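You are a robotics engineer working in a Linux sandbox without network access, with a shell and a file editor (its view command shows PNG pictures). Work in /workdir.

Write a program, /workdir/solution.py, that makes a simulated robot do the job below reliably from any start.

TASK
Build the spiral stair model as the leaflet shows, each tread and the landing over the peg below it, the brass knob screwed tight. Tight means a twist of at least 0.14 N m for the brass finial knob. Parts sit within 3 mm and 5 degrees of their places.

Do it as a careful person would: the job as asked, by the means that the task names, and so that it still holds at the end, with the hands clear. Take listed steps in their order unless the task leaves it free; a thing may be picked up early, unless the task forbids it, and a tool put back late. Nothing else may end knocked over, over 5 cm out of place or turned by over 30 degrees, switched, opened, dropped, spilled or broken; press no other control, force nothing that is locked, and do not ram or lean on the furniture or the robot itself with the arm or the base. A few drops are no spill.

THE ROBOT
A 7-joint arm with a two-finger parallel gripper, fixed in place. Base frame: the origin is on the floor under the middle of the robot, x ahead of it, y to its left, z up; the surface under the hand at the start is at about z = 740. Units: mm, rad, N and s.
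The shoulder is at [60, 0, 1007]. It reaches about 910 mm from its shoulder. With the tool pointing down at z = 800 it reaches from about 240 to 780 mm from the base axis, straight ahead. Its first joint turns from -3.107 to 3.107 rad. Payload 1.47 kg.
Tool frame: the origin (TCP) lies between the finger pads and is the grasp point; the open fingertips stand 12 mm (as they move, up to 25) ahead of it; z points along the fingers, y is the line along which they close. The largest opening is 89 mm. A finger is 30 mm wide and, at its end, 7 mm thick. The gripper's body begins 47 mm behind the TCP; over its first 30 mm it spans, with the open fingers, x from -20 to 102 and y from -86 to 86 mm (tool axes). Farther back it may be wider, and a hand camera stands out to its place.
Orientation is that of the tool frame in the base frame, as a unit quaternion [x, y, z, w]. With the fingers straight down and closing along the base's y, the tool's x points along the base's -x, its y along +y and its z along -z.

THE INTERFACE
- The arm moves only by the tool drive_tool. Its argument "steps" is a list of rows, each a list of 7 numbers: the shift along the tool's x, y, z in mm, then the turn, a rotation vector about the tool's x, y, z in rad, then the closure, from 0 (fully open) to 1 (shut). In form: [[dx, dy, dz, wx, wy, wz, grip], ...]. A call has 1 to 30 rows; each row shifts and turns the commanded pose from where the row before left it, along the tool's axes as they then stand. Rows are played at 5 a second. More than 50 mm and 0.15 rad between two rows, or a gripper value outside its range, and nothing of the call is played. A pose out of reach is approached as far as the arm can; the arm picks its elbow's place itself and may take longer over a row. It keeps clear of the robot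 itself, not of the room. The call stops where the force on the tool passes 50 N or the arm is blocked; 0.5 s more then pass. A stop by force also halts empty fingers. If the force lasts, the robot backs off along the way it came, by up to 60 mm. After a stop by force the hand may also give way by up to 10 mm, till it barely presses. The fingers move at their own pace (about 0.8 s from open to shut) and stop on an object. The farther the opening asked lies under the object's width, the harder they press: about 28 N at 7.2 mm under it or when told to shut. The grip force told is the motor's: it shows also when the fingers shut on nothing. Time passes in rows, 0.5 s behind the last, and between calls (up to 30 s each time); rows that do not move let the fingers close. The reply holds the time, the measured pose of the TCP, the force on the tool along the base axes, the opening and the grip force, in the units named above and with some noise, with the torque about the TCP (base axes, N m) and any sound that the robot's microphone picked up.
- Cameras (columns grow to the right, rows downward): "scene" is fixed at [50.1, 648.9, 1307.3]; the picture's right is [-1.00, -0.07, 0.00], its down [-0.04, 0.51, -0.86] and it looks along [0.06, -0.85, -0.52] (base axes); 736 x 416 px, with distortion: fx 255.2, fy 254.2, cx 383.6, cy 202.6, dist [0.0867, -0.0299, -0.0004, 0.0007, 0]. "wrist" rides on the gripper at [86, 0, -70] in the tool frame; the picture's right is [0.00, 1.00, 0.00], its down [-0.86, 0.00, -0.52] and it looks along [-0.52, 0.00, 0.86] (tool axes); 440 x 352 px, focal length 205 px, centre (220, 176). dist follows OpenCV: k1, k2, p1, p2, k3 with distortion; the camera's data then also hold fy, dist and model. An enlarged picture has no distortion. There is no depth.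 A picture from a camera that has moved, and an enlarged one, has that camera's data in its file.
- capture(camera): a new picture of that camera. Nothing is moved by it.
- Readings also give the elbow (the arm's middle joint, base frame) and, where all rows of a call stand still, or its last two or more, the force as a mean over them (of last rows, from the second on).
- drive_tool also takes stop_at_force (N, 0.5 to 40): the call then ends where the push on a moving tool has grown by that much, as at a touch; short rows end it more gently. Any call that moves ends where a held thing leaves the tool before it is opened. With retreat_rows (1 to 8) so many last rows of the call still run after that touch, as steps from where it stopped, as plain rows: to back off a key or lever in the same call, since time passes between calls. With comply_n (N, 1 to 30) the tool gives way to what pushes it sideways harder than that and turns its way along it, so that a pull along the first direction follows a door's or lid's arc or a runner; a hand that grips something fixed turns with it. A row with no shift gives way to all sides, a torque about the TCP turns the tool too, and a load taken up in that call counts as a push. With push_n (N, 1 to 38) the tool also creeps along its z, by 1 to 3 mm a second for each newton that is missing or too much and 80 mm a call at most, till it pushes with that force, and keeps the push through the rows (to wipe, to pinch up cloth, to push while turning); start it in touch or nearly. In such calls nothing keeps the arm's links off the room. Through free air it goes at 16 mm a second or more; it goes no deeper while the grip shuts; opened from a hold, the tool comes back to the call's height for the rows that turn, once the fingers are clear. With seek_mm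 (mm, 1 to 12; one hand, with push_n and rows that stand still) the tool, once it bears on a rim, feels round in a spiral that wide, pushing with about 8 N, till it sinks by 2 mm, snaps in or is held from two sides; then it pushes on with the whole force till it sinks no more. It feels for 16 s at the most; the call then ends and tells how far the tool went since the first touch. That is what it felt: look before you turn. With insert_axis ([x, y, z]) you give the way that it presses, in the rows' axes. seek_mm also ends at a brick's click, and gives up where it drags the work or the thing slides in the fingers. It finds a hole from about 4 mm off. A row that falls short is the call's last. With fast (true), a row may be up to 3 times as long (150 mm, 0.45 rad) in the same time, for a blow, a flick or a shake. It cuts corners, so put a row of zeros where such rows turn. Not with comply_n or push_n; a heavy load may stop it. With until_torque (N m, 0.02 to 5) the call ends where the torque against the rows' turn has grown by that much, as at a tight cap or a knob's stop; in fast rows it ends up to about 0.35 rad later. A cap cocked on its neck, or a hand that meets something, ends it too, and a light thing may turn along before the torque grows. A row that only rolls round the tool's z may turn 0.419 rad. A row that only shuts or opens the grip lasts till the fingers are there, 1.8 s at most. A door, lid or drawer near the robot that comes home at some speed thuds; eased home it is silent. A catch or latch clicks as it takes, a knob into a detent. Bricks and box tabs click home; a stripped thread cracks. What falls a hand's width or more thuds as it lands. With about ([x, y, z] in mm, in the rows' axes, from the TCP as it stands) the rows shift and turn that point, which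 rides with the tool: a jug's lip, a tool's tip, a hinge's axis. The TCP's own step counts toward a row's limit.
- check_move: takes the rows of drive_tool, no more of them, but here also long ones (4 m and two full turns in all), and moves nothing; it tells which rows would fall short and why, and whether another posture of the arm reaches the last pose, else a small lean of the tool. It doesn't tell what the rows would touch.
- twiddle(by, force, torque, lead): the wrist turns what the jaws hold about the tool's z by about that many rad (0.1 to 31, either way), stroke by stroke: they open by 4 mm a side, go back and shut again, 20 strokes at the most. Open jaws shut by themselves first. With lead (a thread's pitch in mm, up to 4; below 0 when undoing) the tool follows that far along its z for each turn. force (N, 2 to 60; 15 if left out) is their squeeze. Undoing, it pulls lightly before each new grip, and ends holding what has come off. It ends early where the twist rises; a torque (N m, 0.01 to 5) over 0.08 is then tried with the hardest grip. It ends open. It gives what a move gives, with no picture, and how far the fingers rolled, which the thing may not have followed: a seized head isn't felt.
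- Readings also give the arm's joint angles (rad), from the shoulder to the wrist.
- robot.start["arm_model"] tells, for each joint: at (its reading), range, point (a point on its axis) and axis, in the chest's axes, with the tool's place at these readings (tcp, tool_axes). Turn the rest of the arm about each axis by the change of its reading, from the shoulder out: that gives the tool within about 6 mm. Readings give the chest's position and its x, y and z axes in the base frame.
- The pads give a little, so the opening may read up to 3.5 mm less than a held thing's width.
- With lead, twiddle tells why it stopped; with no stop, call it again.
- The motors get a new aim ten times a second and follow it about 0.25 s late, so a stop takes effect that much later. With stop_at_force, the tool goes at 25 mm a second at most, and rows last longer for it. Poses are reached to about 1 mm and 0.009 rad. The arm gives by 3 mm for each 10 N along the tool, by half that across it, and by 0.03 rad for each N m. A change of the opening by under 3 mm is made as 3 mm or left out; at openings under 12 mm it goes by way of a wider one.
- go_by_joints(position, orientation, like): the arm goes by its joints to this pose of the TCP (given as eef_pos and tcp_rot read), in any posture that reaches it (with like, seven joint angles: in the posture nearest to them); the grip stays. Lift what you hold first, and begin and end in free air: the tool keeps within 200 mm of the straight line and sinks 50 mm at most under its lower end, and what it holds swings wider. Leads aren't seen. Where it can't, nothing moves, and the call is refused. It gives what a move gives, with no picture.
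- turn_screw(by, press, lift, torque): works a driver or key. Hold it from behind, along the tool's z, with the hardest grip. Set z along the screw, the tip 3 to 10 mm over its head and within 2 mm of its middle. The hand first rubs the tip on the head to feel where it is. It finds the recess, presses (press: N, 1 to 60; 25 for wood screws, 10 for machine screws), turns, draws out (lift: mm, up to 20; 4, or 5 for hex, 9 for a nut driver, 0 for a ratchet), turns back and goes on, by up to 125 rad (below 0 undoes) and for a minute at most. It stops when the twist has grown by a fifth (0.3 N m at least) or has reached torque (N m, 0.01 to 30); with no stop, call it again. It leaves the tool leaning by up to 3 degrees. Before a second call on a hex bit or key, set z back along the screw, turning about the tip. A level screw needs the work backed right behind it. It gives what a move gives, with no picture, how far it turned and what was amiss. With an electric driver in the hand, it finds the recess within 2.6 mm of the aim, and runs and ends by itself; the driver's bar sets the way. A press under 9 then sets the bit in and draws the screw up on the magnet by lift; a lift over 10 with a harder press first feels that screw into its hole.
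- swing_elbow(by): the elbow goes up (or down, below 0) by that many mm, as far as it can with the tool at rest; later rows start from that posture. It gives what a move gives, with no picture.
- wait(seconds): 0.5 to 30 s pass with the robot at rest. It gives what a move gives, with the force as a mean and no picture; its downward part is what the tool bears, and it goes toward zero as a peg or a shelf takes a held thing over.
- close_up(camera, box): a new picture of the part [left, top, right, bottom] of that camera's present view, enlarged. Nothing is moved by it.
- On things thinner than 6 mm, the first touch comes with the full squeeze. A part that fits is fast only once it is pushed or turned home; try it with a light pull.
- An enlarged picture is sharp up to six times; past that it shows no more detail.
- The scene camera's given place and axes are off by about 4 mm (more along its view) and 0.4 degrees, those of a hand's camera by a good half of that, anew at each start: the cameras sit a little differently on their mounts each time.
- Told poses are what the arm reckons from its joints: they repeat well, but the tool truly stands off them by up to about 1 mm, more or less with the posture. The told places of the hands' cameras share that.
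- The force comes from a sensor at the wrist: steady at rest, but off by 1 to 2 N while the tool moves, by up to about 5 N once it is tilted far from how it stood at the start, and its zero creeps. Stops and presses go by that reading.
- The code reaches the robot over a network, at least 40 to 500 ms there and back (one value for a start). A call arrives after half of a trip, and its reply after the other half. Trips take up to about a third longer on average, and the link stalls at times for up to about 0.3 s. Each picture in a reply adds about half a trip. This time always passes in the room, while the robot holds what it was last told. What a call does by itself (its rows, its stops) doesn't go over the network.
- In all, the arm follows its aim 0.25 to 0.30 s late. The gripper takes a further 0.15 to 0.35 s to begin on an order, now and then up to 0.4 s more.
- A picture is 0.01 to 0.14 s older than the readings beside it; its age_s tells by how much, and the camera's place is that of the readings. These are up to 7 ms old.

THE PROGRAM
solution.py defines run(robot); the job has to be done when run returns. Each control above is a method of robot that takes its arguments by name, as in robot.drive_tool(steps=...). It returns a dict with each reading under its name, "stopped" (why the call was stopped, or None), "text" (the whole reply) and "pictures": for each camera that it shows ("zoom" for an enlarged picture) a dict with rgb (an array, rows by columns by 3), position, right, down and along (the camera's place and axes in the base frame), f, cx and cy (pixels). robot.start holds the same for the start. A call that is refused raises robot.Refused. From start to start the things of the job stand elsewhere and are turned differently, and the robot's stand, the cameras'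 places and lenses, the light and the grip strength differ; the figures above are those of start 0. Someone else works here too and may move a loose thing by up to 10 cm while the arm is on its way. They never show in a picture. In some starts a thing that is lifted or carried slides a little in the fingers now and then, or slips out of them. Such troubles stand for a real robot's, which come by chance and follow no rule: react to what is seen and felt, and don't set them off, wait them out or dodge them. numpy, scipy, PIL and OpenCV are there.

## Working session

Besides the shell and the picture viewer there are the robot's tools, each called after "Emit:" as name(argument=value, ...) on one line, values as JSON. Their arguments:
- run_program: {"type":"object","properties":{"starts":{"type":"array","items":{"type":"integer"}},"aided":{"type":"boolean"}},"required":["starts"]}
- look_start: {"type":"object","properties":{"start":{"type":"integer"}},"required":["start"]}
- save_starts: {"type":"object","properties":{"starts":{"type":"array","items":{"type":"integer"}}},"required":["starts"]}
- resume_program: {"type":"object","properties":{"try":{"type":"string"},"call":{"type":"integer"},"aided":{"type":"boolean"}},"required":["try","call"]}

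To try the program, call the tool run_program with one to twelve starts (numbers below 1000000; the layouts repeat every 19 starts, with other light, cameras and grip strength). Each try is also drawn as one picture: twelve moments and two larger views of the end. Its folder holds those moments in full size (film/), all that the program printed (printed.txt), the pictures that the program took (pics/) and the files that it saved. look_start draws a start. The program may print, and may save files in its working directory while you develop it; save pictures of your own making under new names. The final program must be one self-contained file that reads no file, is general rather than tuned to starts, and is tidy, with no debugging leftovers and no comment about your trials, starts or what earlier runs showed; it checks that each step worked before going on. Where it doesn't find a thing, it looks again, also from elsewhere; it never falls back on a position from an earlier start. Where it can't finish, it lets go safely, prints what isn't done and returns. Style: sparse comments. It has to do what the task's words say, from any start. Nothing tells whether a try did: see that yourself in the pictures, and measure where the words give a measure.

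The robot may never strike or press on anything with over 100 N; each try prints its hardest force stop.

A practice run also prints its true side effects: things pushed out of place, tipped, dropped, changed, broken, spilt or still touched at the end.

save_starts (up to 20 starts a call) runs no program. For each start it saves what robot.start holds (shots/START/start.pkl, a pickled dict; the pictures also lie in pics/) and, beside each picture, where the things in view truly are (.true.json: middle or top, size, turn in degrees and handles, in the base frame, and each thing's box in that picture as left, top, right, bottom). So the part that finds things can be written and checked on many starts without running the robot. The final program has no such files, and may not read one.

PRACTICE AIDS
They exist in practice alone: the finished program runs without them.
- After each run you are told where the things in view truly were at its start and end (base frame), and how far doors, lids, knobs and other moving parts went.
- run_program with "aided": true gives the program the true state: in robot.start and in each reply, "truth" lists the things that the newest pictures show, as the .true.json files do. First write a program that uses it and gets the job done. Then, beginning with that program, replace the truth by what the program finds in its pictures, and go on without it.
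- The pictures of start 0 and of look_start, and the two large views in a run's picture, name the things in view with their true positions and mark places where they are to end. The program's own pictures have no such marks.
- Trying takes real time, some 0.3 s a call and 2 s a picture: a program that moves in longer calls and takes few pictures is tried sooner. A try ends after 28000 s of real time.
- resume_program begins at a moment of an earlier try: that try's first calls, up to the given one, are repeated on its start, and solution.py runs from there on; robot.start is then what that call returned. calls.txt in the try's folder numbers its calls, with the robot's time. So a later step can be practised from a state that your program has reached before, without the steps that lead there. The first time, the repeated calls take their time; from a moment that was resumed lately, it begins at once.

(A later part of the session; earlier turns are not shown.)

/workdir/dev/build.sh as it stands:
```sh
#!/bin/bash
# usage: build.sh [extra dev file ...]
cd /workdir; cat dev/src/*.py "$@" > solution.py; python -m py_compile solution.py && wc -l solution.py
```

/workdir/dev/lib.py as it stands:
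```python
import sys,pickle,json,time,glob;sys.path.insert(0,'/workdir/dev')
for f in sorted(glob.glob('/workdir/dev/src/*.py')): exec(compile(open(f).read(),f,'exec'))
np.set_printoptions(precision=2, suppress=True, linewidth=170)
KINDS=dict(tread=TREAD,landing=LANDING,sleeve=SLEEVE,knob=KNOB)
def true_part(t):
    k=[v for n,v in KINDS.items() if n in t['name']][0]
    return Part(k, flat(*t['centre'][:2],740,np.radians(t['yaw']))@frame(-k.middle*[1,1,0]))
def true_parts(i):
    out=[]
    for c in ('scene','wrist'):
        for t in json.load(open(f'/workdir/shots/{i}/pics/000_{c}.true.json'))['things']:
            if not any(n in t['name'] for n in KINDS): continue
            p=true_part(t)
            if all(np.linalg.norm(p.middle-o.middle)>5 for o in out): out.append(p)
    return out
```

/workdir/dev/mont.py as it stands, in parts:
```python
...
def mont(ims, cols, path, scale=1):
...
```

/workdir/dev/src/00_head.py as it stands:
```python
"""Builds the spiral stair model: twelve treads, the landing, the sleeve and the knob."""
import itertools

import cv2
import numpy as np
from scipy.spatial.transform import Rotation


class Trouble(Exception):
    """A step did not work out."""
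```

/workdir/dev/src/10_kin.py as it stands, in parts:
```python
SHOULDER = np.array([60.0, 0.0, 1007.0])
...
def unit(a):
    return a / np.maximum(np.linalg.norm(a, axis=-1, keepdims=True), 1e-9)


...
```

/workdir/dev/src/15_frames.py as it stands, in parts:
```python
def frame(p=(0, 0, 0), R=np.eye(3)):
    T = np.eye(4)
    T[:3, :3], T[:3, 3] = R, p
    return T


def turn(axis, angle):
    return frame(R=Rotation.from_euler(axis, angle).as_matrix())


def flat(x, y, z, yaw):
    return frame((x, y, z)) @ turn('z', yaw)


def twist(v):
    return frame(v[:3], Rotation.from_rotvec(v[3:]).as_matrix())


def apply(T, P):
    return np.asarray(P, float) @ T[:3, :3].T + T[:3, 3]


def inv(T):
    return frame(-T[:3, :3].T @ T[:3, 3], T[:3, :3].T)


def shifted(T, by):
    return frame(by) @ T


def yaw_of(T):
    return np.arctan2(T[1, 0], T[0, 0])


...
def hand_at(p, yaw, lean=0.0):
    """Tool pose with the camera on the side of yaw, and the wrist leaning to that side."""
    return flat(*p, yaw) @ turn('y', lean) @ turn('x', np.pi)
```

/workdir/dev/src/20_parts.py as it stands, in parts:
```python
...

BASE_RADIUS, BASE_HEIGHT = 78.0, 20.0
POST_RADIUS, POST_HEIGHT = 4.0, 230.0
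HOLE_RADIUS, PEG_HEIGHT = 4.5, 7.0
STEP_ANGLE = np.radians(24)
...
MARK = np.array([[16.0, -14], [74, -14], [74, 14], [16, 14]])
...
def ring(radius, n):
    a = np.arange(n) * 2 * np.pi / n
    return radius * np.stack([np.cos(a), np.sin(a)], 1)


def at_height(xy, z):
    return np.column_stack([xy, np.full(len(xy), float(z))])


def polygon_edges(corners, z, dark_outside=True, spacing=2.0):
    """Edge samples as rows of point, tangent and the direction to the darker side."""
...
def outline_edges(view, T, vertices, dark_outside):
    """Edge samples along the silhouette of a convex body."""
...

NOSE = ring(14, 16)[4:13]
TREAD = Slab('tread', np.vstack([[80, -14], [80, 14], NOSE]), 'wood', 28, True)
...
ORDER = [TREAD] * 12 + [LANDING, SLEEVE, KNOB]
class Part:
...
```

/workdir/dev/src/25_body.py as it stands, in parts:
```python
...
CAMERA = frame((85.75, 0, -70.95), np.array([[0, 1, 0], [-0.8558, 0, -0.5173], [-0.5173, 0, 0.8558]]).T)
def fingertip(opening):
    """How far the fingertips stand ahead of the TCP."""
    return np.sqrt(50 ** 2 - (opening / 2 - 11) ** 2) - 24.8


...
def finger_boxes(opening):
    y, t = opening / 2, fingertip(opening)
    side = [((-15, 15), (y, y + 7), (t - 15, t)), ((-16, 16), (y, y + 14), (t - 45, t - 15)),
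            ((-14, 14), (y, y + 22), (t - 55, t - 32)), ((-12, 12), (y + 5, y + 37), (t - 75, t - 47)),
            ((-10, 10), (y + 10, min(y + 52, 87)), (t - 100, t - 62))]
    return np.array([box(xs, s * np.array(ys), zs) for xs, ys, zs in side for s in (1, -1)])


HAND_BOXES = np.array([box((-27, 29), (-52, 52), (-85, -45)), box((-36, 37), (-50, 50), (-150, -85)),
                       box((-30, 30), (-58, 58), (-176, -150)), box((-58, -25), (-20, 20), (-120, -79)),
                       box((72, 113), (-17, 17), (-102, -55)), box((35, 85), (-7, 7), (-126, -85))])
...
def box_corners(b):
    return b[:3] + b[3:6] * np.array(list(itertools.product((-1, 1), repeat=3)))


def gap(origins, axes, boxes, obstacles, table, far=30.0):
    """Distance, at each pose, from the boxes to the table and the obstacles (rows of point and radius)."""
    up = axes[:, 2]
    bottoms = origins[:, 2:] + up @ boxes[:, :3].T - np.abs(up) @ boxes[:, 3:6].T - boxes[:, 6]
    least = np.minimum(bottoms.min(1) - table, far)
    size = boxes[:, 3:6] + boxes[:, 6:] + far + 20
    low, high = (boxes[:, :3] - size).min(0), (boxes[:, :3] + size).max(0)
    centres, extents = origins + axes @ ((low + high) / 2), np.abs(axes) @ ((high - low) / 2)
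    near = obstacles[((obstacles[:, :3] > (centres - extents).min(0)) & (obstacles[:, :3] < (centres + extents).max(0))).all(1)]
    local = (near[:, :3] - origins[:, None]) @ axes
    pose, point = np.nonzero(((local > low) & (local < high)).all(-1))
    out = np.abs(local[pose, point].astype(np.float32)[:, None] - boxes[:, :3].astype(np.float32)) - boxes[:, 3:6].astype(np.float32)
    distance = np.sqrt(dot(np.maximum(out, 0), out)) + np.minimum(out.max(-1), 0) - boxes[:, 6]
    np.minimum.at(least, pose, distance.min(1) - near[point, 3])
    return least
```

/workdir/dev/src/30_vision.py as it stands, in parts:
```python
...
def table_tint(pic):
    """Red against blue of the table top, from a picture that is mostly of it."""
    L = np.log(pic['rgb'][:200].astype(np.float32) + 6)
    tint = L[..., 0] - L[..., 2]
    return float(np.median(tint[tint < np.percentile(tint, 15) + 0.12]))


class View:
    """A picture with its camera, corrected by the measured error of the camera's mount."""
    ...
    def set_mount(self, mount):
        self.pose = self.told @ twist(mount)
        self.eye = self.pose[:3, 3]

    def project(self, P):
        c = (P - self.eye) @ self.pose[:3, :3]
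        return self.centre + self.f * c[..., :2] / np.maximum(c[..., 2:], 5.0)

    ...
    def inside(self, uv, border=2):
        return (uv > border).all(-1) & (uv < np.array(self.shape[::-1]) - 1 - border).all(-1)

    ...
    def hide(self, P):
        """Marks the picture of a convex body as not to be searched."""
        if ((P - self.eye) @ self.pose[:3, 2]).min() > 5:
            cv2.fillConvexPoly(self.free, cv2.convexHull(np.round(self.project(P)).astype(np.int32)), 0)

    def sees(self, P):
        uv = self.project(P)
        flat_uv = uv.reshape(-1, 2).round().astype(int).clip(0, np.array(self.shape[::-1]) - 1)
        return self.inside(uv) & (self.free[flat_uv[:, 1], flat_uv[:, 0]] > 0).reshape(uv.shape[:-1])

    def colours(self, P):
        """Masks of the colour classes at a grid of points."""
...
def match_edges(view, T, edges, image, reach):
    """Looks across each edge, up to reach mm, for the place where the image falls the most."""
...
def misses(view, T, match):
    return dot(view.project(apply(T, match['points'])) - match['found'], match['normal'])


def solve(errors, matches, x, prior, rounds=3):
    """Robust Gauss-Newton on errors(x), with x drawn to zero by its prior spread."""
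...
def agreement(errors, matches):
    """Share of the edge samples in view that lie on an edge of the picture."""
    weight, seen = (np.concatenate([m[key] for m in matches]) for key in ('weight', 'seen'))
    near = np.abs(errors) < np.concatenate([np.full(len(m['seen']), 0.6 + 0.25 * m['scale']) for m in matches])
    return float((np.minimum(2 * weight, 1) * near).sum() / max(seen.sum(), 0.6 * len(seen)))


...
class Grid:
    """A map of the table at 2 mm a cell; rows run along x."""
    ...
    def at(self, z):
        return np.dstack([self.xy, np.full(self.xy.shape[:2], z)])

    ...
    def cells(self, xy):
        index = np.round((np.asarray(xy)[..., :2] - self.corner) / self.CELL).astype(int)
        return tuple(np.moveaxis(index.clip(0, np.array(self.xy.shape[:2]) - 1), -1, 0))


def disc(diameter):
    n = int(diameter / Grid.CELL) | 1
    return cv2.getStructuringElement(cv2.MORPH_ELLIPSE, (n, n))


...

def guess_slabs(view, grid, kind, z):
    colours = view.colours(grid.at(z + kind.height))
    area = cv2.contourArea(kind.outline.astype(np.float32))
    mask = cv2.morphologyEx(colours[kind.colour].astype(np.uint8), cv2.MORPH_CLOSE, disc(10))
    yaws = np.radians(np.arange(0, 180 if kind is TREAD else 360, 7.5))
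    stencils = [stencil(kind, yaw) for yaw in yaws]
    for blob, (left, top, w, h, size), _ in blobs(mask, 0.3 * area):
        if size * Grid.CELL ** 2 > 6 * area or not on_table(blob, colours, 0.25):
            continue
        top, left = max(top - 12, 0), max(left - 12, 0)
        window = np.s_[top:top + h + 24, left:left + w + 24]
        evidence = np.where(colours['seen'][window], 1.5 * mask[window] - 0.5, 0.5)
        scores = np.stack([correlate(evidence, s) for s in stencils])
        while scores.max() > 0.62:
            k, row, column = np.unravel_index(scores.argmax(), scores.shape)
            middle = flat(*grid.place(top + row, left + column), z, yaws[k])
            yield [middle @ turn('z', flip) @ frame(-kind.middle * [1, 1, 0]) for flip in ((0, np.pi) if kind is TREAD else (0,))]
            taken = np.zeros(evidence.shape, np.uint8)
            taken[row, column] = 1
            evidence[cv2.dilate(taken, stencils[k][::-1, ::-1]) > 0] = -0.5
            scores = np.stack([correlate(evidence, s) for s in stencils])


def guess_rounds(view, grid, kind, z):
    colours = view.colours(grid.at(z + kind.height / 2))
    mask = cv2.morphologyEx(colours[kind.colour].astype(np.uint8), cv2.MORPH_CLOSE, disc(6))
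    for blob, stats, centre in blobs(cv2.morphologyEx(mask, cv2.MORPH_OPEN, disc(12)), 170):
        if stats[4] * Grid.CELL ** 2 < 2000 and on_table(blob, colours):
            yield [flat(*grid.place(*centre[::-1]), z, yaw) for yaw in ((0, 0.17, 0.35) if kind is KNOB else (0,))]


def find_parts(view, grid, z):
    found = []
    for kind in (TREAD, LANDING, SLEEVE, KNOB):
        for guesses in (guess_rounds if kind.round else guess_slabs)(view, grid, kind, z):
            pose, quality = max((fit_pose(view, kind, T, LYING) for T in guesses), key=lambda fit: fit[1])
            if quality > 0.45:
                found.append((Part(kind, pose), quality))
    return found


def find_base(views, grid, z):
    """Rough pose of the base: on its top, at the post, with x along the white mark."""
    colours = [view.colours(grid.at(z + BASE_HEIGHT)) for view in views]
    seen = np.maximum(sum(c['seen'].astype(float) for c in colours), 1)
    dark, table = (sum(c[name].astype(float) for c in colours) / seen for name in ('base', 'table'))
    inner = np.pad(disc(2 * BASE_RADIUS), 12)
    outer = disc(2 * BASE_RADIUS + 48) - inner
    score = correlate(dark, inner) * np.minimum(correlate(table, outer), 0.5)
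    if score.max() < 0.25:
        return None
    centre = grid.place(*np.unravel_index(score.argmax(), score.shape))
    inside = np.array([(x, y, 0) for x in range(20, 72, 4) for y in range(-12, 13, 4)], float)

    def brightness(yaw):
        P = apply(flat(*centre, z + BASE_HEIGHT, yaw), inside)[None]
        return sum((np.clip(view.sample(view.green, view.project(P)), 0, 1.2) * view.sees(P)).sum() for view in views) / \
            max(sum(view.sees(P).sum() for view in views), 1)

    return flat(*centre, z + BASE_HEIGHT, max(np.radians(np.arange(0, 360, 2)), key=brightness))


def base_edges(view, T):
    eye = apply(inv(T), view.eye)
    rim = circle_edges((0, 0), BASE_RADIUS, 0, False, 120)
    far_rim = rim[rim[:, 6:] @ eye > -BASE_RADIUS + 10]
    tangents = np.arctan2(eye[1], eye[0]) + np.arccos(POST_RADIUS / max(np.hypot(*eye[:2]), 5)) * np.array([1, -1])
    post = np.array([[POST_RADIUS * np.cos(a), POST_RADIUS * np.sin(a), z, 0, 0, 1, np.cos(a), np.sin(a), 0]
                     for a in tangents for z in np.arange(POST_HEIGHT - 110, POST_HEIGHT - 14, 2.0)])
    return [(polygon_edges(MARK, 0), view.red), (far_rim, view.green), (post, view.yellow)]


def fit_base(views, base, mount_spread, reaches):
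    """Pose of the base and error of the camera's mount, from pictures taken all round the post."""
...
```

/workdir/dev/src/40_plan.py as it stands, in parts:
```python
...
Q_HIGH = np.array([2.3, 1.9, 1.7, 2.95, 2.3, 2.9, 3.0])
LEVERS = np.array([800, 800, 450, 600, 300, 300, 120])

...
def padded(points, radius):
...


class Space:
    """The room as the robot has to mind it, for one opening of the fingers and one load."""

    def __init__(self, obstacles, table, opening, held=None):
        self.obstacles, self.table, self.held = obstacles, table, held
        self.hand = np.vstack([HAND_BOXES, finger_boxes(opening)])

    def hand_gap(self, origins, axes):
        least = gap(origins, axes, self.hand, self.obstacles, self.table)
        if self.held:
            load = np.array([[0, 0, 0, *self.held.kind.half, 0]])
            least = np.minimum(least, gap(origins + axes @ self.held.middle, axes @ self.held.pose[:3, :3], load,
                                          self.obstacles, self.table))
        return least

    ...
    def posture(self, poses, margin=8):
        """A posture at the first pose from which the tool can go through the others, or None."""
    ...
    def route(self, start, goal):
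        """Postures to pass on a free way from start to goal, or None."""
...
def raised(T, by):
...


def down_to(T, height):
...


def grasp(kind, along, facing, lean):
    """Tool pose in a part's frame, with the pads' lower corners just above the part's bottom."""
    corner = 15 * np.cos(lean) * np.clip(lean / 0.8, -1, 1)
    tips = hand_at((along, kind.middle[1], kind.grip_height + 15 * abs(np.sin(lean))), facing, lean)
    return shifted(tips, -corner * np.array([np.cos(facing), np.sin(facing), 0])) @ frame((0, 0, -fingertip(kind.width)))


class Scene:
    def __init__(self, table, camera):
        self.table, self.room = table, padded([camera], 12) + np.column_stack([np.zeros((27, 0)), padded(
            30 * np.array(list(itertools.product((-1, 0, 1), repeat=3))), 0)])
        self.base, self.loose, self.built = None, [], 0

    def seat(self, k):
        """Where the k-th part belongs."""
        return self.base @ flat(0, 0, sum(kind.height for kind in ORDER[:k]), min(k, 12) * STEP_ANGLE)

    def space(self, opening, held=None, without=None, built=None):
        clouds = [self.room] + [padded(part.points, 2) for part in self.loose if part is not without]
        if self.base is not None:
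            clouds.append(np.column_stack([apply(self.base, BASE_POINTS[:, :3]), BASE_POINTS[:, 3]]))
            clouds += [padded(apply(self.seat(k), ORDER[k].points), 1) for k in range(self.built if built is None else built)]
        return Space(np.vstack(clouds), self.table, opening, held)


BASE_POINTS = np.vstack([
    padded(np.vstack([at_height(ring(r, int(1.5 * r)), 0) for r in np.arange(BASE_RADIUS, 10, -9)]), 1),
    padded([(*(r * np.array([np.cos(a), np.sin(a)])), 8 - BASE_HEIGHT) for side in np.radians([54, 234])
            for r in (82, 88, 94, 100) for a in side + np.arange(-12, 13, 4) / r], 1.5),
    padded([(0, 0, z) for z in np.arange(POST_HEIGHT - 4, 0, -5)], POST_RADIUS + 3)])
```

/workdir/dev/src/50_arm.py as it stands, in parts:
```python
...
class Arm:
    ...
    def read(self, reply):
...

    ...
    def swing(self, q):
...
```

```bash
cd /workdir; head -42 runs/010_start5/printed.txt
```

```text
   swing [ 0.05  0.42  0.03  1.18 -0.01  1.54  1.02] [ 0.01  0.01 -0.01 -0.01  0.    0.01 -0.  ] None 0.39
   swing [ 0.01  0.51  0.07  1.69 -0.04  0.95  1.04] [ 0.01  0.   -0.01 -0.    0.    0.01 -0.  ] None 0.63
BASE TOP 754.1 [ 0.3 -0.2  0.5]
   swing [ 0.05  0.42  0.04  1.18 -0.02  1.55  1.02] [-0. -0.  0.  0. -0. -0.  0.] None 0.58
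   swing [ 0.22  0.27 -0.04  1.46  0.01  1.42 -0.82] [-0.02 -0.    0.02  0.   -0.01 -0.   -0.  ] None 0.3
TIP 986.8000000000001 [0.5 0.2 0.4]
K 0 None
K 1 [ 0.33  0.64 -0.01  0.88 -0.11  1.74 -0.74]
   swing [ 0.33  0.64 -0.01  0.88 -0.11  1.74 -0.74] [-0.01 -0.    0.01  0.   -0.   -0.    0.  ] None 0.5
   [ 0.31  0.58  0.01  1.21 -0.12  1.48 -0.71] [-0. -0.  0.  0.  0. -0.  0.] [30.] [-0.41 -0.27 -0.63] None
   [ 0.3   0.62  0.01  1.38 -0.12  1.27 -0.69] [-0.01  0.    0.01  0.   -0.   -0.    0.  ] [30.] [-0.21 -0.37 -0.93] None
   [ 0.3   0.71  0.01  1.47 -0.13  1.09 -0.67] [-0.01  0.    0.01  0.   -0.   -0.    0.  ] [30.] [-0.41 -0.37 -1.13] None
   up [ 0.3   0.64  0.02  0.89 -0.13  1.74 -0.73] [-0.02 -0.    0.03  0.01 -0.01 -0.    0.01] None
K 3 [ 0.32  0.25  0.05  1.5  -0.15  1.4  -1.49]
   swing [ 0.32  0.25  0.05  1.5  -0.15  1.4  -1.49] [-0.03  0.    0.04 -0.   -0.01  0.    0.01] None 0.41
   [ 0.28  0.27  0.1   1.68 -0.18  1.22 -1.45] [-0.    0.    0.01 -0.   -0.    0.    0.  ] [30.] [ 0.06  0.03 -0.15] None
   [ 0.28  0.32  0.09  1.8  -0.2   1.04 -1.42] [-0.01  0.    0.01 -0.01 -0.    0.    0.  ] [30.] [ 0.06  0.03 -0.15] None
   [ 0.27  0.42  0.09  1.87 -0.23  0.87 -1.38] [-0.01  0.    0.01 -0.   -0.01  0.    0.01] [30.] [ 0.16 -0.57 -0.95] None
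   up [ 0.26  0.25  0.12  1.5  -0.17  1.41 -1.48] [-0.06  0.    0.07  0.   -0.02  0.    0.01] None
K 5 [ 0.24 -0.02  0.06  1.86 -0.1   1.2  -2.4 ]
   swing [ 0.24 -0.02  0.06  1.86 -0.1   1.2  -2.4 ] [-0.08 -0.    0.07  0.    0.    0.   -0.  ] None 0.68
   [ 0.16  0.    0.14  1.99 -0.11  1.04 -2.38] [ 0.  0.  0. -0. -0.  0.  0.] [30.] [-0.18 -0.06 -0.  ] None
   [ 0.16  0.05  0.14  2.1  -0.13  0.89 -2.35] [-0.  0.  0. -0. -0.  0.  0.] [30.] [-0.28  0.04 -0.15] None
   [ 0.16  0.15  0.13  2.19 -0.17  0.71 -2.31] [-0. -0.  0. -0. -0.  0.  0.] [30.] [-0.88  0.54  0.45] None
   up [ 0.15 -0.03  0.14  1.86 -0.09  1.2  -2.4 ] [-0.08 -0.    0.08  0.    0.    0.   -0.  ] None
K 6 [ 0.   -0.18  0.21  2.07 -0.02  0.99 -2.92]
   swing [ 0.   -0.18  0.21  2.07 -0.02  0.99 -2.92] [ 0.02 -0.   -0.02  0.   -0.01 -0.    0.01] None 0.46
   [ 0.03 -0.15  0.19  2.18 -0.04  0.86 -2.9 ] [ 0.   -0.   -0.    0.   -0.   -0.    0.01] [30.] [-0.64  0.18 -0.29] None
   [ 0.04 -0.09  0.19  2.29 -0.07  0.68 -2.87] [ 0.01  0.   -0.01 -0.   -0.01 -0.    0.01] [30.] [-0.14  0.38 -0.67] None
   [ 0.03  0.02  0.19  2.37 -0.13  0.51 -2.82] [ 0.01  0.   -0.01  0.   -0.01 -0.    0.01] [30.] [-0.74  0.48 -0.54] None
   up [ 0.05 -0.18  0.17  2.08 -0.03  0.99 -2.91] [ 0.05 -0.   -0.04  0.01 -0.01 -0.    0.01] None
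K 7 [-0.04 -0.08  0.17  1.93  0.06  1.16  2.82]
   swing [-0.04 -0.08  0.17  1.93  0.06  1.16  2.82] [-0.03 -0.    0.03  0.    0.    0.   -0.  ] None 0.63
   [-0.07 -0.07  0.2   2.04  0.06  1.03  2.82] [ 0.  0. -0. -0. -0.  0. -0.] [30.] [ 0.07 -0.31  0.4 ] None
   [-0.07 -0.02  0.2   2.14  0.06  0.9   2.82] [ 0.  0. -0. -0. -0.  0. -0.] [30.] [-0.03 -0.41 -0.15] None
   [-0.07  0.05  0.2   2.23  0.04  0.73  2.83] [ 0.01  0.   -0.    0.   -0.   -0.    0.  ] [30.] [-0.73  0.39 -0.15] None
   up [-0.07 -0.09  0.19  1.93  0.06  1.16  2.82] [-0.02 -0.    0.02 -0.    0.    0.   -0.  ] None
K 8 [ 0.12 -0.01 -0.07  1.84  0.1   1.21  2.32]
   swing [ 0.12 -0.01 -0.07  1.84  0.1   1.21  2.32] [-0.21  0.    0.21 -0.01 -0.    0.    0.  ] None 0.21
   [-0.08  0.01  0.14  1.95  0.11  1.09  2.32] [ 0.    0.   -0.   -0.   -0.    0.    0.01] [30.] [-0.53  0.02  0.05] None
   [-0.08  0.04  0.14  2.04  0.11  0.96  2.31] [ 0.    0.   -0.   -0.   -0.    0.01  0.01] [30.] [-0.43 -0.08  0.45] None
   [-0.08  0.1   0.14  2.11  0.11  0.84  2.3 ] [ 0.    0.   -0.   -0.   -0.    0.01  0.01] [30.] [-0.33 -0.48  0.15] None
```

```bash
cd /workdir; sed -i 's/78.0, 20.0/78.0, 14.0/; s/4.0, 230.0/4.0, 233.0/' dev/src/20_parts.py; cat > dev/t_c3.py <<'E'
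from lib import *
from mont import mont
o=pickle.load(open('/workdir/runs/008_start5/out.pkl','rb'))
tint=table_tint(o[1][0])
V=[View(p,np.zeros(6),tint) for a in o for p in a[:2]]
def fit(views, base, zs, fs, reaches=(6,4,2.5,1.5,1,0.6)):
    f0=[v.f for v in views]
    def pose(x): return shifted(base, x[6:9]) @ turn('z', x[9])
    def errors(x):
        for v,f in zip(views,f0): v.set_mount(x[:6]); v.f=f*(1+x[13])
        now = pose(x)
        return np.concatenate([misses(m['view'], now, m) + x[10 + m['set']] for m in matches])
    x = np.zeros(14)
    prior = np.array([3,3,6,.006,.006,.006, 10, 10, zs, 0.1, 0.3, 0.3, 1.0, fs])
    for reach in reaches:
        matches = [dict(match_edges(view, pose(x), edges, image, reach), view=view, set=k) for view in views for k, (edges, image) in enumerate(base_edges(view, pose(x)))]
        for m in matches: m['spread'] = np.maximum(m['spread'], 0.3 * m['scale'])
        x = solve(errors, matches, x, prior)
    e=errors(x); w=np.concatenate([m['weight'] for m in matches]); sc=np.concatenate([np.full(len(m['seen']),m['scale']) for m in matches])
    print(pose(x)[:3,3],np.degrees(yaw_of(pose(x))).round(2),x[:3],x[3:6]*1000,x[10:13],x[13].round(4),agreement(e,matches),np.median(np.abs(e/sc)[w>0.5]).round(3))
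    res=[(m['set'],round(float(np.median((misses(m['view'],pose(x),m)+x[10+m['set']])[m['weight']>.5]/m['scale'])),2)) for m in matches if (m['weight']>.5).sum()>5]
    ims=[]
    for v,p in zip(views,[p for a in o for p in a[:2]]):
        im=p['rgb'].copy()
        for m in matches:
            if m['view'] is v:
                for uv,ww in zip(v.project(apply(pose(x),m['points'])),m['weight']):
                    if v.inside(uv): im[int(round(uv[1])),int(round(uv[0]))]=(255,0,0) if ww>.5 else (0,255,0)
        tip=v.project(apply(pose(x),at_height(ring(3,12),233)))
        for uv in tip:
            if v.inside(uv): im[int(round(uv[1])),int(round(uv[0]))]=(255,0,255)
        ims.append(im)
    for v,f in zip(views,f0): v.set_mount(np.zeros(6)); v.f=f
    return ims
for zs,fs in ((5,1e-5),(5,0.02),(0.1,0.02),(0.1,1e-5)):
    ims=fit(V,flat(606,97,754,0.6),zs,fs)
mont(ims[:12],4,'/workdir/pics/m.png')
E
cd dev; python t_c3.py
```

```text
[604.71 100.41 755.61] 36.15 [ 1.39 -4.04 -0.95] [-8.28  3.27  1.24] [ 0.14  0.4  -1.2 ] 0.0 0.8170839347818747 0.15
[604.7  100.43 755.59] 36.1 [ 1.44 -4.85 -4.35] [-10.11   3.11   1.24] [ 0.15  0.45 -1.09] 0.0101 0.8167663343648812 0.149
[604.71 100.45 754.05] 36.13 [ 1.41 -5.16 -4.73] [-10.18   3.32   1.03] [ 0.2   0.02 -1.05] 0.0102 0.8255801230548038 0.149
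[604.71 100.43 754.05] 36.16 [ 1.38 -4.41 -1.26] [-8.49  3.39  1.09] [ 0.19 -0.02 -1.15] 0.0 0.8276439848400298 0.151
```

View /workdir/pics/m.png

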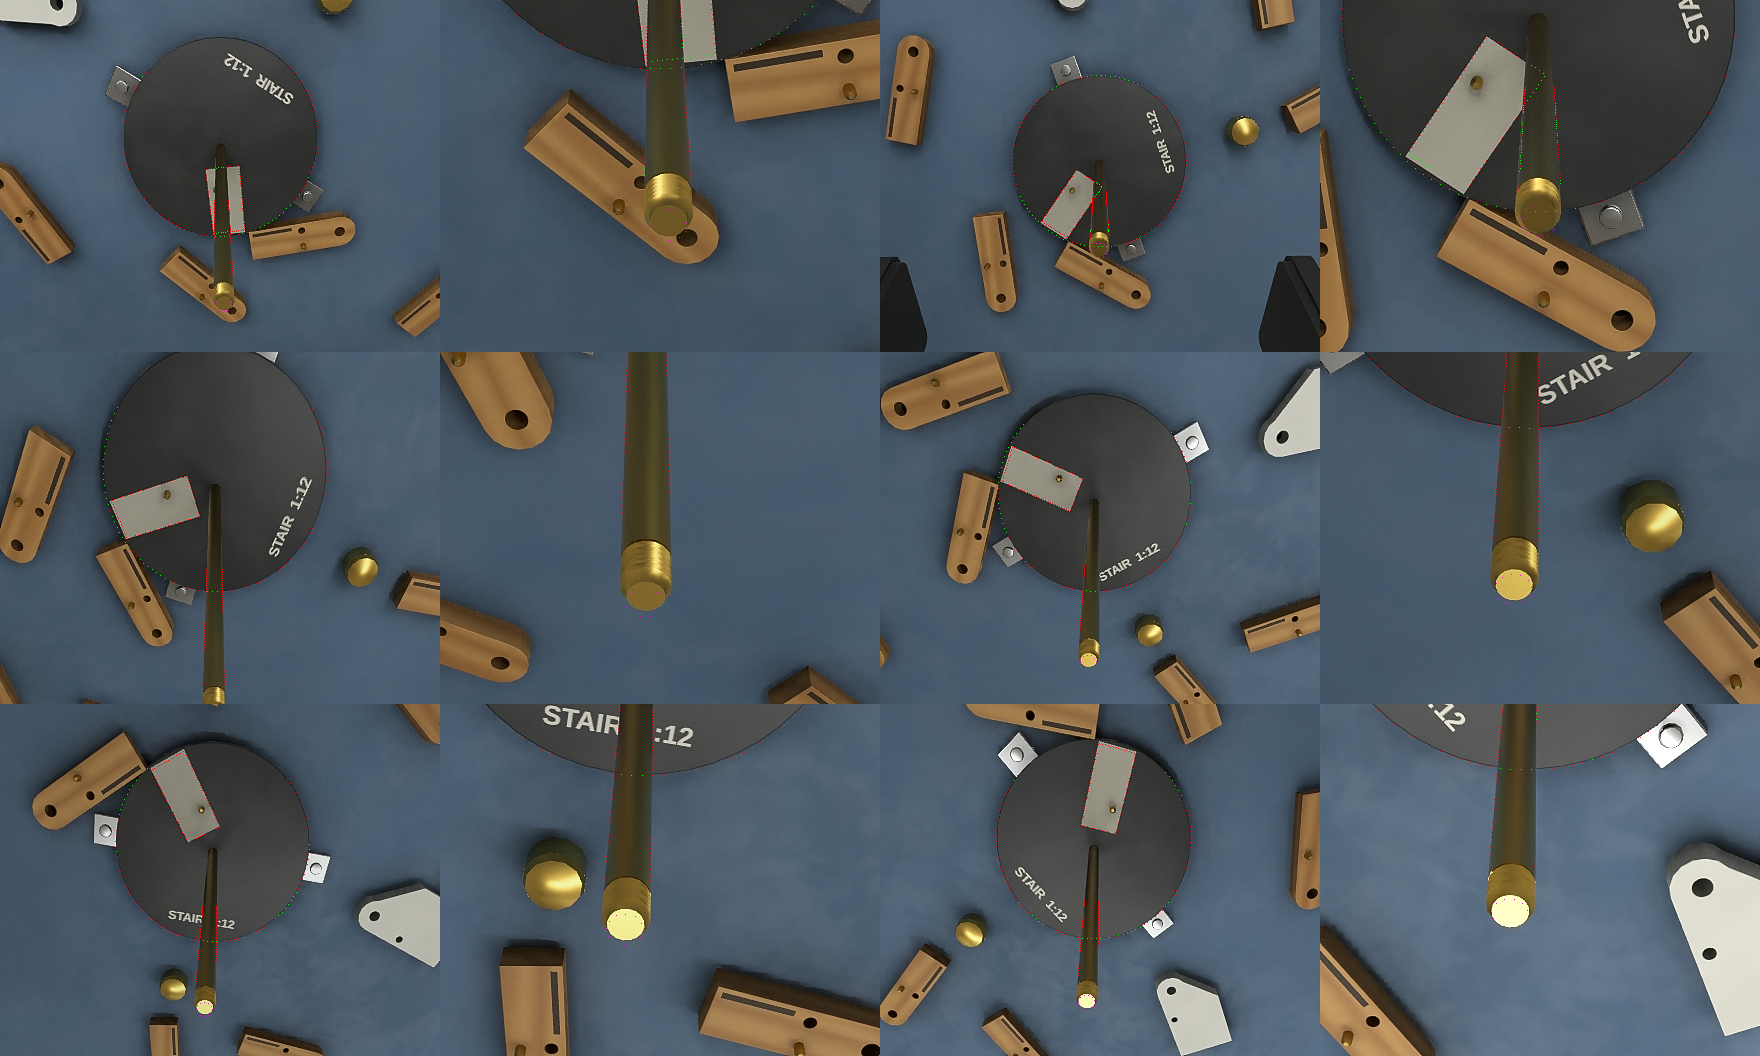

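```bash
cd /workdir; python - <<'E'
s=open('dev/src/20_parts.py').read()
s=s.replace("BASE_RADIUS, BASE_HEIGHT =","TABLE = 740.0\nBASE_RADIUS, BASE_HEIGHT =")
open('dev/src/20_parts.py','w').write(s)

s=open('dev/src/25_body.py').read()
s=s.replace("obstacles, table, far","obstacles, far").replace("bottoms.min(1) - table","bottoms.min(1) - TABLE")
open('dev/src/25_body.py','w').write(s)

s=open('dev/src/30_vision.py').read()
s=s.replace("def guess_slabs(view, grid, kind, z)","def guess_slabs(view, grid, kind)").replace("def guess_rounds(view, grid, kind, z)","def guess_rounds(view, grid, kind)")
s=s.replace("def find_parts(view, grid, z)","def find_parts(view, grid)").replace("(view, grid, kind, z)","(view, grid, kind)").replace("def find_base(views, grid, z)","def find_base(views, grid)")
s=s.replace("grid.at(z +","grid.at(TABLE +").replace("column), z, yaws","column), TABLE, yaws").replace("[::-1]), z, yaw)","[::-1]), TABLE, yaw)").replace("*centre, z + BASE","*centre, TABLE + BASE")
s=s.replace("""            if quality > 0.45:
                found.append((Part(kind, pose), quality))
""","""            if quality > (0.4 if kind.round else 0.55):
                found.append(Part(kind, pose))
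""")
s=s.replace("""    return [(polygon_edges(MARK, 0), view.red), (far_rim, view.green), (post, view.yellow)]
""","""    tip = outline_edges(view, T, POST_TIP, True)
    tip = tip[tip[:, 2] > POST_HEIGHT - 6]
    return [(polygon_edges(MARK, 0), view.red), (far_rim, view.green), (np.vstack([post, tip]), view.yellow)]
""")
s=s.replace("""def base_edges(""",'''def find_open_table(views, grid):
    """The cells of the table top that are in sight, with the small things on it filled in."""
    covered = ~np.any([view.colours(grid.at(TABLE))['table'] for view in views], 0)
    _, labels = cv2.connectedComponents(cv2.morphologyEx(covered.astype(np.uint8), cv2.MORPH_OPEN, disc(50)))
    border = np.concatenate([labels[0], labels[-1], labels[:, 0], labels[:, -1]])
    return ~np.isin(labels, border[border > 0])


def base_edges(''')
open('dev/src/30_vision.py','w').write(s)

s=open('dev/src/20_parts.py').read()
s=s.replace("NOSE = ring","POST_TIP = np.vstack([at_height(ring(radius, 24), POST_HEIGHT - down) for radius, down in ((3, 0), (4, 1.5), (4, 12))])\nNOSE = ring")
open('dev/src/20_parts.py','w').write(s)

s=open('dev/src/40_plan.py').read()
s=s.replace("obstacles, table, opening, held=None","obstacles, opening, held=None").replace("self.obstacles, self.table, self.held = obstacles, table, held","self.obstacles, self.held = obstacles, held")
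s=s.replace("""self.held.pose[:3, :3], load,
                                          self.obstacles, self.table))""","self.held.pose[:3, :3], load, self.obstacles))").replace(", self.table)",")")
a=s.index("def grasp(")
s=s[:a]+'''def grasp(kind, along, facing, lean):
    """Tool pose in a part's frame, with the pads' lower corners just above the part's bottom."""
    corner = 15 * np.cos(lean) * np.clip(lean / 0.8, -1, 1)
    tips = frame((0, 0, kind.grip_height + 15 * abs(np.sin(lean)))) @ hand_at((-corner, 0, 0), 0, lean)
    place = turn('z', facing) @ frame((along, 0, 0)) if kind.round else flat(along, kind.middle[1], 0, facing)
    return place @ tips @ frame((0, 0, -fingertip(kind.width)))


def fitting_grasps(kind):
    """Grasps in which a part can go onto the post: the hand has to stay beside it, the camera outside."""
    if kind.round:
        return [grasp(kind, 0, facing, 0) for facing in np.radians(np.arange(0, 360, 20))]
    return [grasp(kind, 68, 0, lean) for lean in np.radians([8, 5, 12, 16])]


def moving_grasps(kind):
    leans = np.radians([0, -15, 15, -28, -38, -47])
    if kind.round:
        return [grasp(kind, along, facing, lean) for lean in leans for along in (0, -7, 7)
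                for facing in np.radians(np.arange(0, 360, 20))]
    return [grasp(kind, along, facing, lean) for lean in leans
            for along in ((33, 50, 16, 66, 4) if kind is TREAD else (48, 34, 64)) for facing in (0, np.pi)]


def pressing_poses(kind):
    """Tool poses in a part's frame with the shut fingertips on its top."""
    spots = [(x, kind.middle[1] * (x > 20), kind.height) for x in ((58, 14, 70) if kind is TREAD else (48, 66, 14))]
    return [hand_at(spot, facing, lean) @ frame((-15 * np.sign(lean), 0, -fingertip(0)))
            for lean in np.radians([0, -20, -35, -45, -52]) for spot in spots for facing in np.radians(np.arange(0, 360, 30))]


BASE_POINTS = np.vstack([
    padded(np.vstack([at_height(ring(r, int(1.5 * r)), 0) for r in np.arange(BASE_RADIUS, 10, -9)]), 1.5),
    padded([(r * np.cos(a), r * np.sin(a), 8 - BASE_HEIGHT) for side in np.radians([54, 234])
            for r in (82, 88, 94, 100) for a in side + np.arange(-12, 13, 4) / r], 1.5),
    padded([(0, 0, z) for z in np.arange(POST_HEIGHT - 4, 0, -5)], POST_RADIUS + 3)])


class Scene:
    """What is known of the table and the things on it."""

    def __init__(self, camera):
        self.grid = Grid((220, 1000), (-680, 840))
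        self.camera = padded(camera + 40 * np.array(list(itertools.product((-1, 0, 1), repeat=3))), 20)
        unknown = itertools.product(range(380, 900, 25), range(-600, 760, 25), [TABLE + 280])
        self.room = np.vstack([self.camera, padded(list(unknown), 5)])
        self.base, self.margin, self.loose, self.built = None, None, [], 0

    def set_open_table(self, mask):
        """Whatever ends the open table may lean over its far side as the leaflet does."""
        self.margin = Grid.CELL * cv2.distanceTransform(np.pad(mask, 1).astype(np.uint8), cv2.DIST_L2, 3)[1:-1, 1:-1]
        last = np.where(mask.any(0), len(mask) - mask[::-1].argmax(0), 0)
        last = -cv2.dilate(-last[None].astype(np.float32), np.ones((1, 25)))[0]
        feet = [self.grid.place(last[column], column) for column in range(0, len(last), 9)]
        slope = [(x + run, y, TABLE + min(1.75 * run, 270)) for x, y in feet for run in range(0, int(1000 - x), 10)]
        self.room = np.vstack([self.camera, padded(np.reshape(slope, (-1, 3)), 12)])

    def on_open_table(self, points, margin):
        return self.margin[self.grid.cells(points)] > margin

    def seat(self, k):
        """Where the k-th part belongs."""
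        return self.base @ flat(0, 0, sum(kind.height for kind in ORDER[:k]), min(k, 12) * STEP_ANGLE)

    def from_post(self, part):
        return np.linalg.norm(part.middle[:2] - self.base[:2, 3])

    def obstacles(self, without=None, built=None):
        clouds = [self.room] + [padded(part.points, 2) for part in self.loose if part is not without]
        if self.base is not None:
            clouds.append(np.column_stack([apply(self.base, BASE_POINTS[:, :3]), BASE_POINTS[:, 3]]))
            clouds += [padded(apply(self.seat(k), ORDER[k].points), 1) for k in range(built or self.built)]
        return np.vstack(clouds)

    def reach(self, part, grasps, openings, built=None):
        """The first grasp that the arm can come down to, with the opening and the posture above it."""
        obstacles = self.obstacles(built=built)
        for margin in (16, 7):
            for opening in openings:
                space = Space(obstacles, opening)
                for G in grasps:
                    q = space.posture(down_to(part.pose @ G, HOVER), margin)
                    if q is not None:
                        return G, opening, q
        return None

    def pick_plan(self, part, grasps, built=None):
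        return self.reach(part, grasps, part.kind.width + np.array([16, 7]), built)

    def way_onto_post(self, k, held):
        """The part's poses from above the post down to its seat, and the posture to begin in."""
        seat, kind = self.seat(k), ORDER[k]
        height = self.base[2, 3] + POST_HEIGHT - seat[2, 3]
        space = Space(self.obstacles(), kind.width + 8)
        heights = np.linspace(height + 25, 0, int(height / 10) + 4)
        for margin in (16, 7):
            for yaw in np.radians(np.arange(0, 360, 30) if kind.round else [0, 15, -15, 30, -30, 50, -50]):
                share = np.ones(len(heights)) if kind.round else np.interp(heights, (20, max(height - 25, 21)), (0, 1))
                way = [seat @ flat(0, 0, h, s * yaw) for h, s in zip(heights, share)]
                q = space.posture([T @ inv(held.pose) for T in way], margin)
                if q is not None:
                    yield way, q

    def parking(self, part, G):
        """Free places within easy reach for a part held in grasp G, the nearest first."""
        spots = self.grid.at(TABLE)[::12, ::12].reshape(-1, 3)
        radius = np.linalg.norm((spots - SHOULDER)[:, :2], axis=1)
        spots = spots[self.on_open_table(spots, 70) & (radius > 330) & (radius < 640)
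                      & (np.linalg.norm(spots[:, :2] - self.base[:2, 3], axis=1) > 180)]
        others = np.vstack([self.room[:, :3], *(other.points for other in self.loose if other is not part)])
        room = cKDTree(others).query(spots)[0] - part.kind.half[0]
        options = [(np.linalg.norm(spot - part.middle) + 60 * abs(yaw) + 10 * max(35 - free, 0), *spot, yaw)
                   for spot, free in zip(spots, room) if free > 20 for yaw in np.radians(np.arange(-135, 181, 45))]
        held = Part(part.kind, inv(G))
        space = Space(self.obstacles(without=part), part.kind.width + 12)
        for _, x, y, z, yaw in sorted(options)[:400]:
            parked = Part(part.kind, flat(x, y, z, yaw_of(part.pose) + yaw) @ frame(-held.kind.middle * [1, 1, 0]))
            q = space.posture(down_to(parked.pose @ G, HOVER), 16)
            if q is not None and self.pick_plan(parked, fitting_grasps(part.kind)[:6], len(ORDER) - 2):
                yield parked, q

    def drags(self, part):
        """Shifts over the table that bring a part nearer or give the fingers room, the best first."""
        obstacles = self.obstacles(without=part)
        tree = cKDTree(obstacles[obstacles[:, 2] < TABLE + 30, :2])
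        rim = apply(part.pose, polygon_edges(part.kind.outline, 0, spacing=4)[:, :3])

        def room(shift):
            return tree.query((rim + shift)[:, :2])[0].min()

        def cost(shift):
            radius = np.linalg.norm((part.middle + shift - SHOULDER)[:2])
            behind = part.middle + shift - self.base[:3, 3]
            shade = max(120 - abs(np.cross(unit((self.base[:3, 3] - SHOULDER) * [1, 1, 0]), behind)[2]), 0) * (behind[0] > 0)
            return max(radius - 680, 0) + 4 * max(24 - room(shift), 0) + 0.3 * shade + 0.1 * np.linalg.norm(shift)

        options = []
        for direction in at_height(ring(1, 24), 0):
            for length in range(10, 181, 10):
                shift = length * direction
                if room(shift) < min(room(0) + 0.5, 7) or not self.on_open_table(rim + shift, 20).all():
                    break
                options.append(shift)
        return [shift for shift in sorted(options, key=cost) if cost(shift) < cost(np.zeros(3)) - 8]
'''
s=s.replace("LEVERS =","HOVER = 60\nLEVERS =")
open('dev/src/40_plan.py','w').write(s)
s=open('dev/src/00_head.py').read()
s=s.replace("from scipy.spatial.transform","from scipy.spatial import cKDTree\nfrom scipy.spatial.transform")
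open('dev/src/00_head.py','w').write(s)
E
cat > dev/t_plan2.py <<'E'
from lib import *
B=pickle.load(open('/workdir/dev/bases.pkl','rb'))
LEAF={0:(850,200)}
for i in map(int,sys.argv[1:]) if sys.argv[1:] else range(19):
    S=Scene(np.array([50,649,1307.])); by=round(B[i][1]/50)*50; S.base=flat(602,by,754,np.radians(36))
    xy=S.grid.xy; S.set_open_table((xy[...,0]>270)&(np.abs(xy[...,1]-by)<690)&~((xy[...,0]>850)&(np.abs(xy[...,1]-by-180)<215)))
    S.loose=true_parts(i); t0=time.time(); out=[]
    for p in S.loose:
        r=np.linalg.norm((p.middle-SHOULDER)[:2])
        if S.pick_plan(p,fitting_grasps(p.kind),13): c='.'
        elif S.pick_plan(p,fitting_grasps(p.kind)): c='early'
        elif S.pick_plan(p,moving_grasps(p.kind)): c='move'
        elif not p.kind.round and S.reach(p,[raised(T,3) for T in pressing_poses(p.kind)],[0]): c='drag'+str(S.drags(p)[:1])
        else: c='NONE'
        if c!='.': out.append(f'{p.kind.name[0]}{r:.0f}/{S.from_post(p):.0f}:{c}')
    t1=time.time()
    ok=[sum(next(S.way_onto_post(k,Part(ORDER[k],inv(G))),None) is not None for G in fitting_grasps(ORDER[k])[:4]) for k in (0,1,6,7,12,13,14)]
    print(i,len(S.loose),' '.join(out),ok,round(t1-t0,1),round(time.time()-t1,1))
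E
cd dev; python t_plan2.py
```

```text
0 15 t465/154:early t683/190:move t727/382:move k633/93:move [0, 4, 3, 4, 4, 4, 4] 1.7 1.6
1 15 t712/289:move t654/126:move t444/101:early t514/131:move s762/233:move [4, 4, 3, 4, 4, 4, 4] 0.8 1.6
2 15 t577/187:early t443/137:early s755/193:move [3, 4, 4, 4, 4, 4, 4] 0.7 1.5
3 15 t709/203:early t499/93:drag[array([-15.  ,  25.98,   0.  ])] t760/420:move t483/96:early t674/119:early s770/314:move k634/99:early [3, 4, 4, 4, 4, 4, 4] 1.6 1.7
4 15 t722/460:move t692/351:move t444/140:early t424/166:early l752/195:drag[array([-63.64, -63.64,   0.  ])] s682/108:early k774/262:move [4, 4, 4, 4, 4, 4, 4] 1.3 2.2
5 15 t343/218:early t776/285:drag[array([-77.78, -77.78,   0.  ])] t686/138:early t611/108:move s825/394:move k430/129:early [0, 4, 4, 4, 4, 4, 4] 1.4 0.5
6 15 t394/158:early t695/156:early l811/282:drag[array([-69.28, -40.  ,   0.  ])] s753/383:move k738/454:move [4, 4, 3, 4, 4, 4, 4] 1.2 1.6
7 15 t703/177:move t706/196:move l827/318:move k722/404:move [4, 4, 3, 4, 4, 4, 4] 0.6 1.9
8 15 t774/415:move t785/243:drag[] t682/148:early t792/403:drag[array([-130.,    0.,    0.])] s748/294:move k474/130:early [4, 4, 3, 4, 4, 4, 4] 1.5 1.7
9 15 t722/183:drag[array([-25. , -43.3,   0. ])] l626/113:drag[array([  7.76, -28.98,   0.  ])] k742/312:move [4, 4, 4, 4, 4, 4, 4] 2.6 1.0
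10 15 t564/182:early t786/296:drag[array([-144.89,   38.82,    0.  ])] t519/168:early t697/161:move t783/384:drag[array([-95.26, -55.  ,   0.  ])] t688/214:early l494/178:early s641/99:early k754/445:move [4, 4, 4, 4, 4, 4, 4] 2.4 1.0
11 15 t416/131:move t685/383:move t438/140:move l746/257:move [4, 4, 3, 4, 4, 4, 4] 2.6 1.7
12 15 t752/210:move t348/207:early t452/102:early t725/178:move t774/316:move k722/194:move [4, 4, 4, 4, 4, 4, 4] 0.8 1.1
13 15 t777/275:move t412/142:early t824/281:NONE l678/148:move k747/342:move [4, 4, 3, 4, 4, 4, 4] 1.4 1.9
14 15 t673/125:move t498/130:move t699/302:move t676/146:early t855/388:drag[array([ -80.  , -138.56,    0.  ])] s808/459:move [3, 4, 4, 4, 4, 4, 4] 1.6 1.8
15 15 t789/328:move t448/126:early t708/165:move t725/163:early l822/319:move k859/368:move [3, 4, 4, 4, 4, 4, 4] 0.9 1.7
16 15 t401/304:move t541/137:early t413/149:early t708/167:move t676/156:move l806/374:move [4, 4, 3, 4, 4, 4, 4] 2.0 1.8
17 15 t761/239:move t659/99:drag[array([-25.88,  96.59,   0.  ])] t772/403:move t717/279:move t502/133:move t541/207:early t719/250:move s665/128:early k761/208:move [3, 4, 4, 4, 4, 4, 4] 1.9 1.5
18 15 t426/124:early t705/169:early t795/262:drag[] t860/437:drag[array([ -46.59, -173.87,    0.  ])] l812/347:drag[array([-121.24,   70.  ,    0.  ])] [4, 4, 3, 4, 4, 4, 4] 2.0 1.7
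```

```bash
cd /workdir; cat > dev/src/60_job.py <<'E'


# ---- The job


class Builder:
    def __init__(self, robot):
        pictures = robot.start['pictures']
        self.robot, self.arm, self.scene = robot, Arm(robot), Scene(np.array(pictures['scene']['position']))
        self.tint, self.mount = table_tint(pictures['wrist']), np.zeros(6)

    def space(self):
        return Space(self.scene.obstacles(), max(self.arm.opening, self.arm.width), self.arm.held)

    def go(self, q):
        way = self.space().route(self.arm.q, q)
        if way is None:
            raise Trouble('there is no free way for the arm')
        if not all(self.arm.swing(posture) for posture in way):
            raise Trouble('the arm was stopped on its way')

    def go_to(self, T):
        q = self.space().posture([T], 16)
        if q is not None:
            self.go(q)
        return q is not None

    # Looking

    def look(self, at=None):
        """A view from the hand, enlarged round the given points."""
        if at is None:
            pic = self.robot.capture(camera='wrist')['pictures']['wrist']
        else:
            whole = self.robot.start['pictures']['wrist']
            size = np.array(whole['rgb'].shape[1::-1], float)
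            c = apply(inv(self.arm.pose @ CAMERA @ twist(self.mount)), at)
            uv = size / 2 + whole['f'] * c[:, :2] / c[:, 2:]
            half = size / 2 * np.clip(((np.ptp(uv, axis=0) + 24) / size).max(), 0.2, 1)
            centre = np.clip((uv.min(0) + uv.max(0)) / 2, half, size - half)
            pic = self.robot.close_up(camera='wrist', box=[*map(float, (*centre - half, *centre + half))])['pictures']['zoom']
        view = View(pic, self.mount, self.tint)
        for b in (*finger_boxes(self.arm.width), HAND_BOXES[0] - [0, 0, 3, 0, 0, 2, 0]):
            view.hide(apply(view.tool, box_corners(b + [0, 0, 0, 1, 1, 1, 0])))
        return view

    def update(self, view, grid):
        """Brings the list of loose parts into line with a view."""
        scene = self.scene
        view.hide(apply(scene.base, np.vstack([at_height(ring(BASE_RADIUS, 24), z) for z in (0, -BASE_HEIGHT)])))
        view.hide(apply(scene.base, np.vstack([at_height(ring(6, 8), z) for z in (0, POST_HEIGHT + 3)])))
        for k in range(scene.built):
            view.hide(apply(scene.seat(k), ORDER[k].middle + 1.1 * (ORDER[k].vertices - ORDER[k].middle)))
        if self.arm.held:
            view.hide(apply(view.tool, self.arm.held.middle + 1.1 * (self.arm.held.points - self.arm.held.middle)))
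        scene.loose = [part for part in scene.loose if view.colours(part.points[None])['table'].mean() < 0.55]
        for new in find_parts(view, grid):
            if not scene.on_open_table(new.middle, 5):
                continue
            same = [old for old in scene.loose if cKDTree(old.points[:, :2]).query(new.middle[:2])[0] < 9]
            if not same or view.sees(new.points).mean() > 0.85:
                scene.loose = [old for old in scene.loose if old not in same] + [new]

    def look_round(self, place):
        self.update(self.look(), Grid(place[0] + np.array([-190, 190]), place[1] + np.array([-190, 190])))

    def survey(self, shift=0):
        """Looks over the whole table; a shift changes the viewpoints."""
        scene, views = self.scene, []
        bearings = np.radians(np.array([-44, -10, 24, 58]) + (0, 12, -12)[shift % 3])
        for bearing in bearings[::1 if self.arm.q[0] < 0.1 else -1]:
            direction = np.array([np.cos(bearing), np.sin(bearing), 0])
            if any(self.go_to(hand_at(SHOULDER + radius * direction + [0, 0, 75], bearing, -0.6))
                   for radius in np.array([500, 430, 360]) + (0, 90, -50)[shift % 3]):
                views.append(self.look())
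        if scene.base is None:
            scene.base = find_base(views, scene.grid)
            if scene.base is None:
                return
            scene.set_open_table(find_open_table(views, scene.grid))
            scene.base = fit_base(views, scene.base, np.full(6, 1e-5), (8, 5, 3))[0]
            self.calibrate()
        for view in views:
            view.set_mount(self.mount)
            self.update(view, scene.grid)

    def calibrate(self):
        """Measures the base and the camera's mount from poses like those in which parts go onto the post."""
        scene, views = self.scene, []
        for yaw, along, lean in ((-140, 68, 8), (-95, 20, -25), (-50, 68, 8), (0, 0, 0), (60, 68, 8), (100, 20, -25), (140, 68, 8)):
            over_post = flat(*apply(scene.base, (0, 0, POST_HEIGHT + 30)), np.radians(yaw))
            if self.go_to(over_post @ grasp(TREAD, along, 0, np.radians(lean))):
                views.append(self.look(apply(scene.base, POST_TIP)))
                views.append(self.look(apply(scene.base, at_height(ring(BASE_RADIUS, 12), 0))))
        scene.base, self.mount, quality = fit_base(views, scene.base, [3, 3, 3, 0.006, 0.006, 0.006], (7, 5, 3, 2, 1.2, 0.7))
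        if quality < 0.5:
            scene.base = None
            raise Trouble('the base could not be measured')
E
cat > dev/exp3.py <<'E'

import pickle
def run(robot):
    np.set_printoptions(precision=2, suppress=True, linewidth=170)
    b = Builder(robot)
    pics = []
    for name in ('capture', 'close_up'):
        def wrap_(f):
            def g(**k):
                r = f(**k); pics.append((list(r['pictures'].values())[-1], b.arm.width)); return r
            return g
        setattr(robot, name, wrap_(getattr(robot, name)))
    try:
        b.survey()
    finally:
        S = b.scene
        pickle.dump(dict(pics=pics, base=S.base, mount=b.mount, tint=b.tint, camera=robot.start['pictures']['scene']['position'], margin=S.margin, loose=[(p.kind.name, p.pose) for p in S.loose]), open('out.pkl', 'wb'))
    print(S.base[:3, 3], np.degrees(yaw_of(S.base)), b.mount[:3], b.mount[3:] * 1000, ''.join(sorted(p.kind.name[0] for p in S.loose)))
E
dev/build.sh dev/exp3.py
```

```text
1043 solution.py
```

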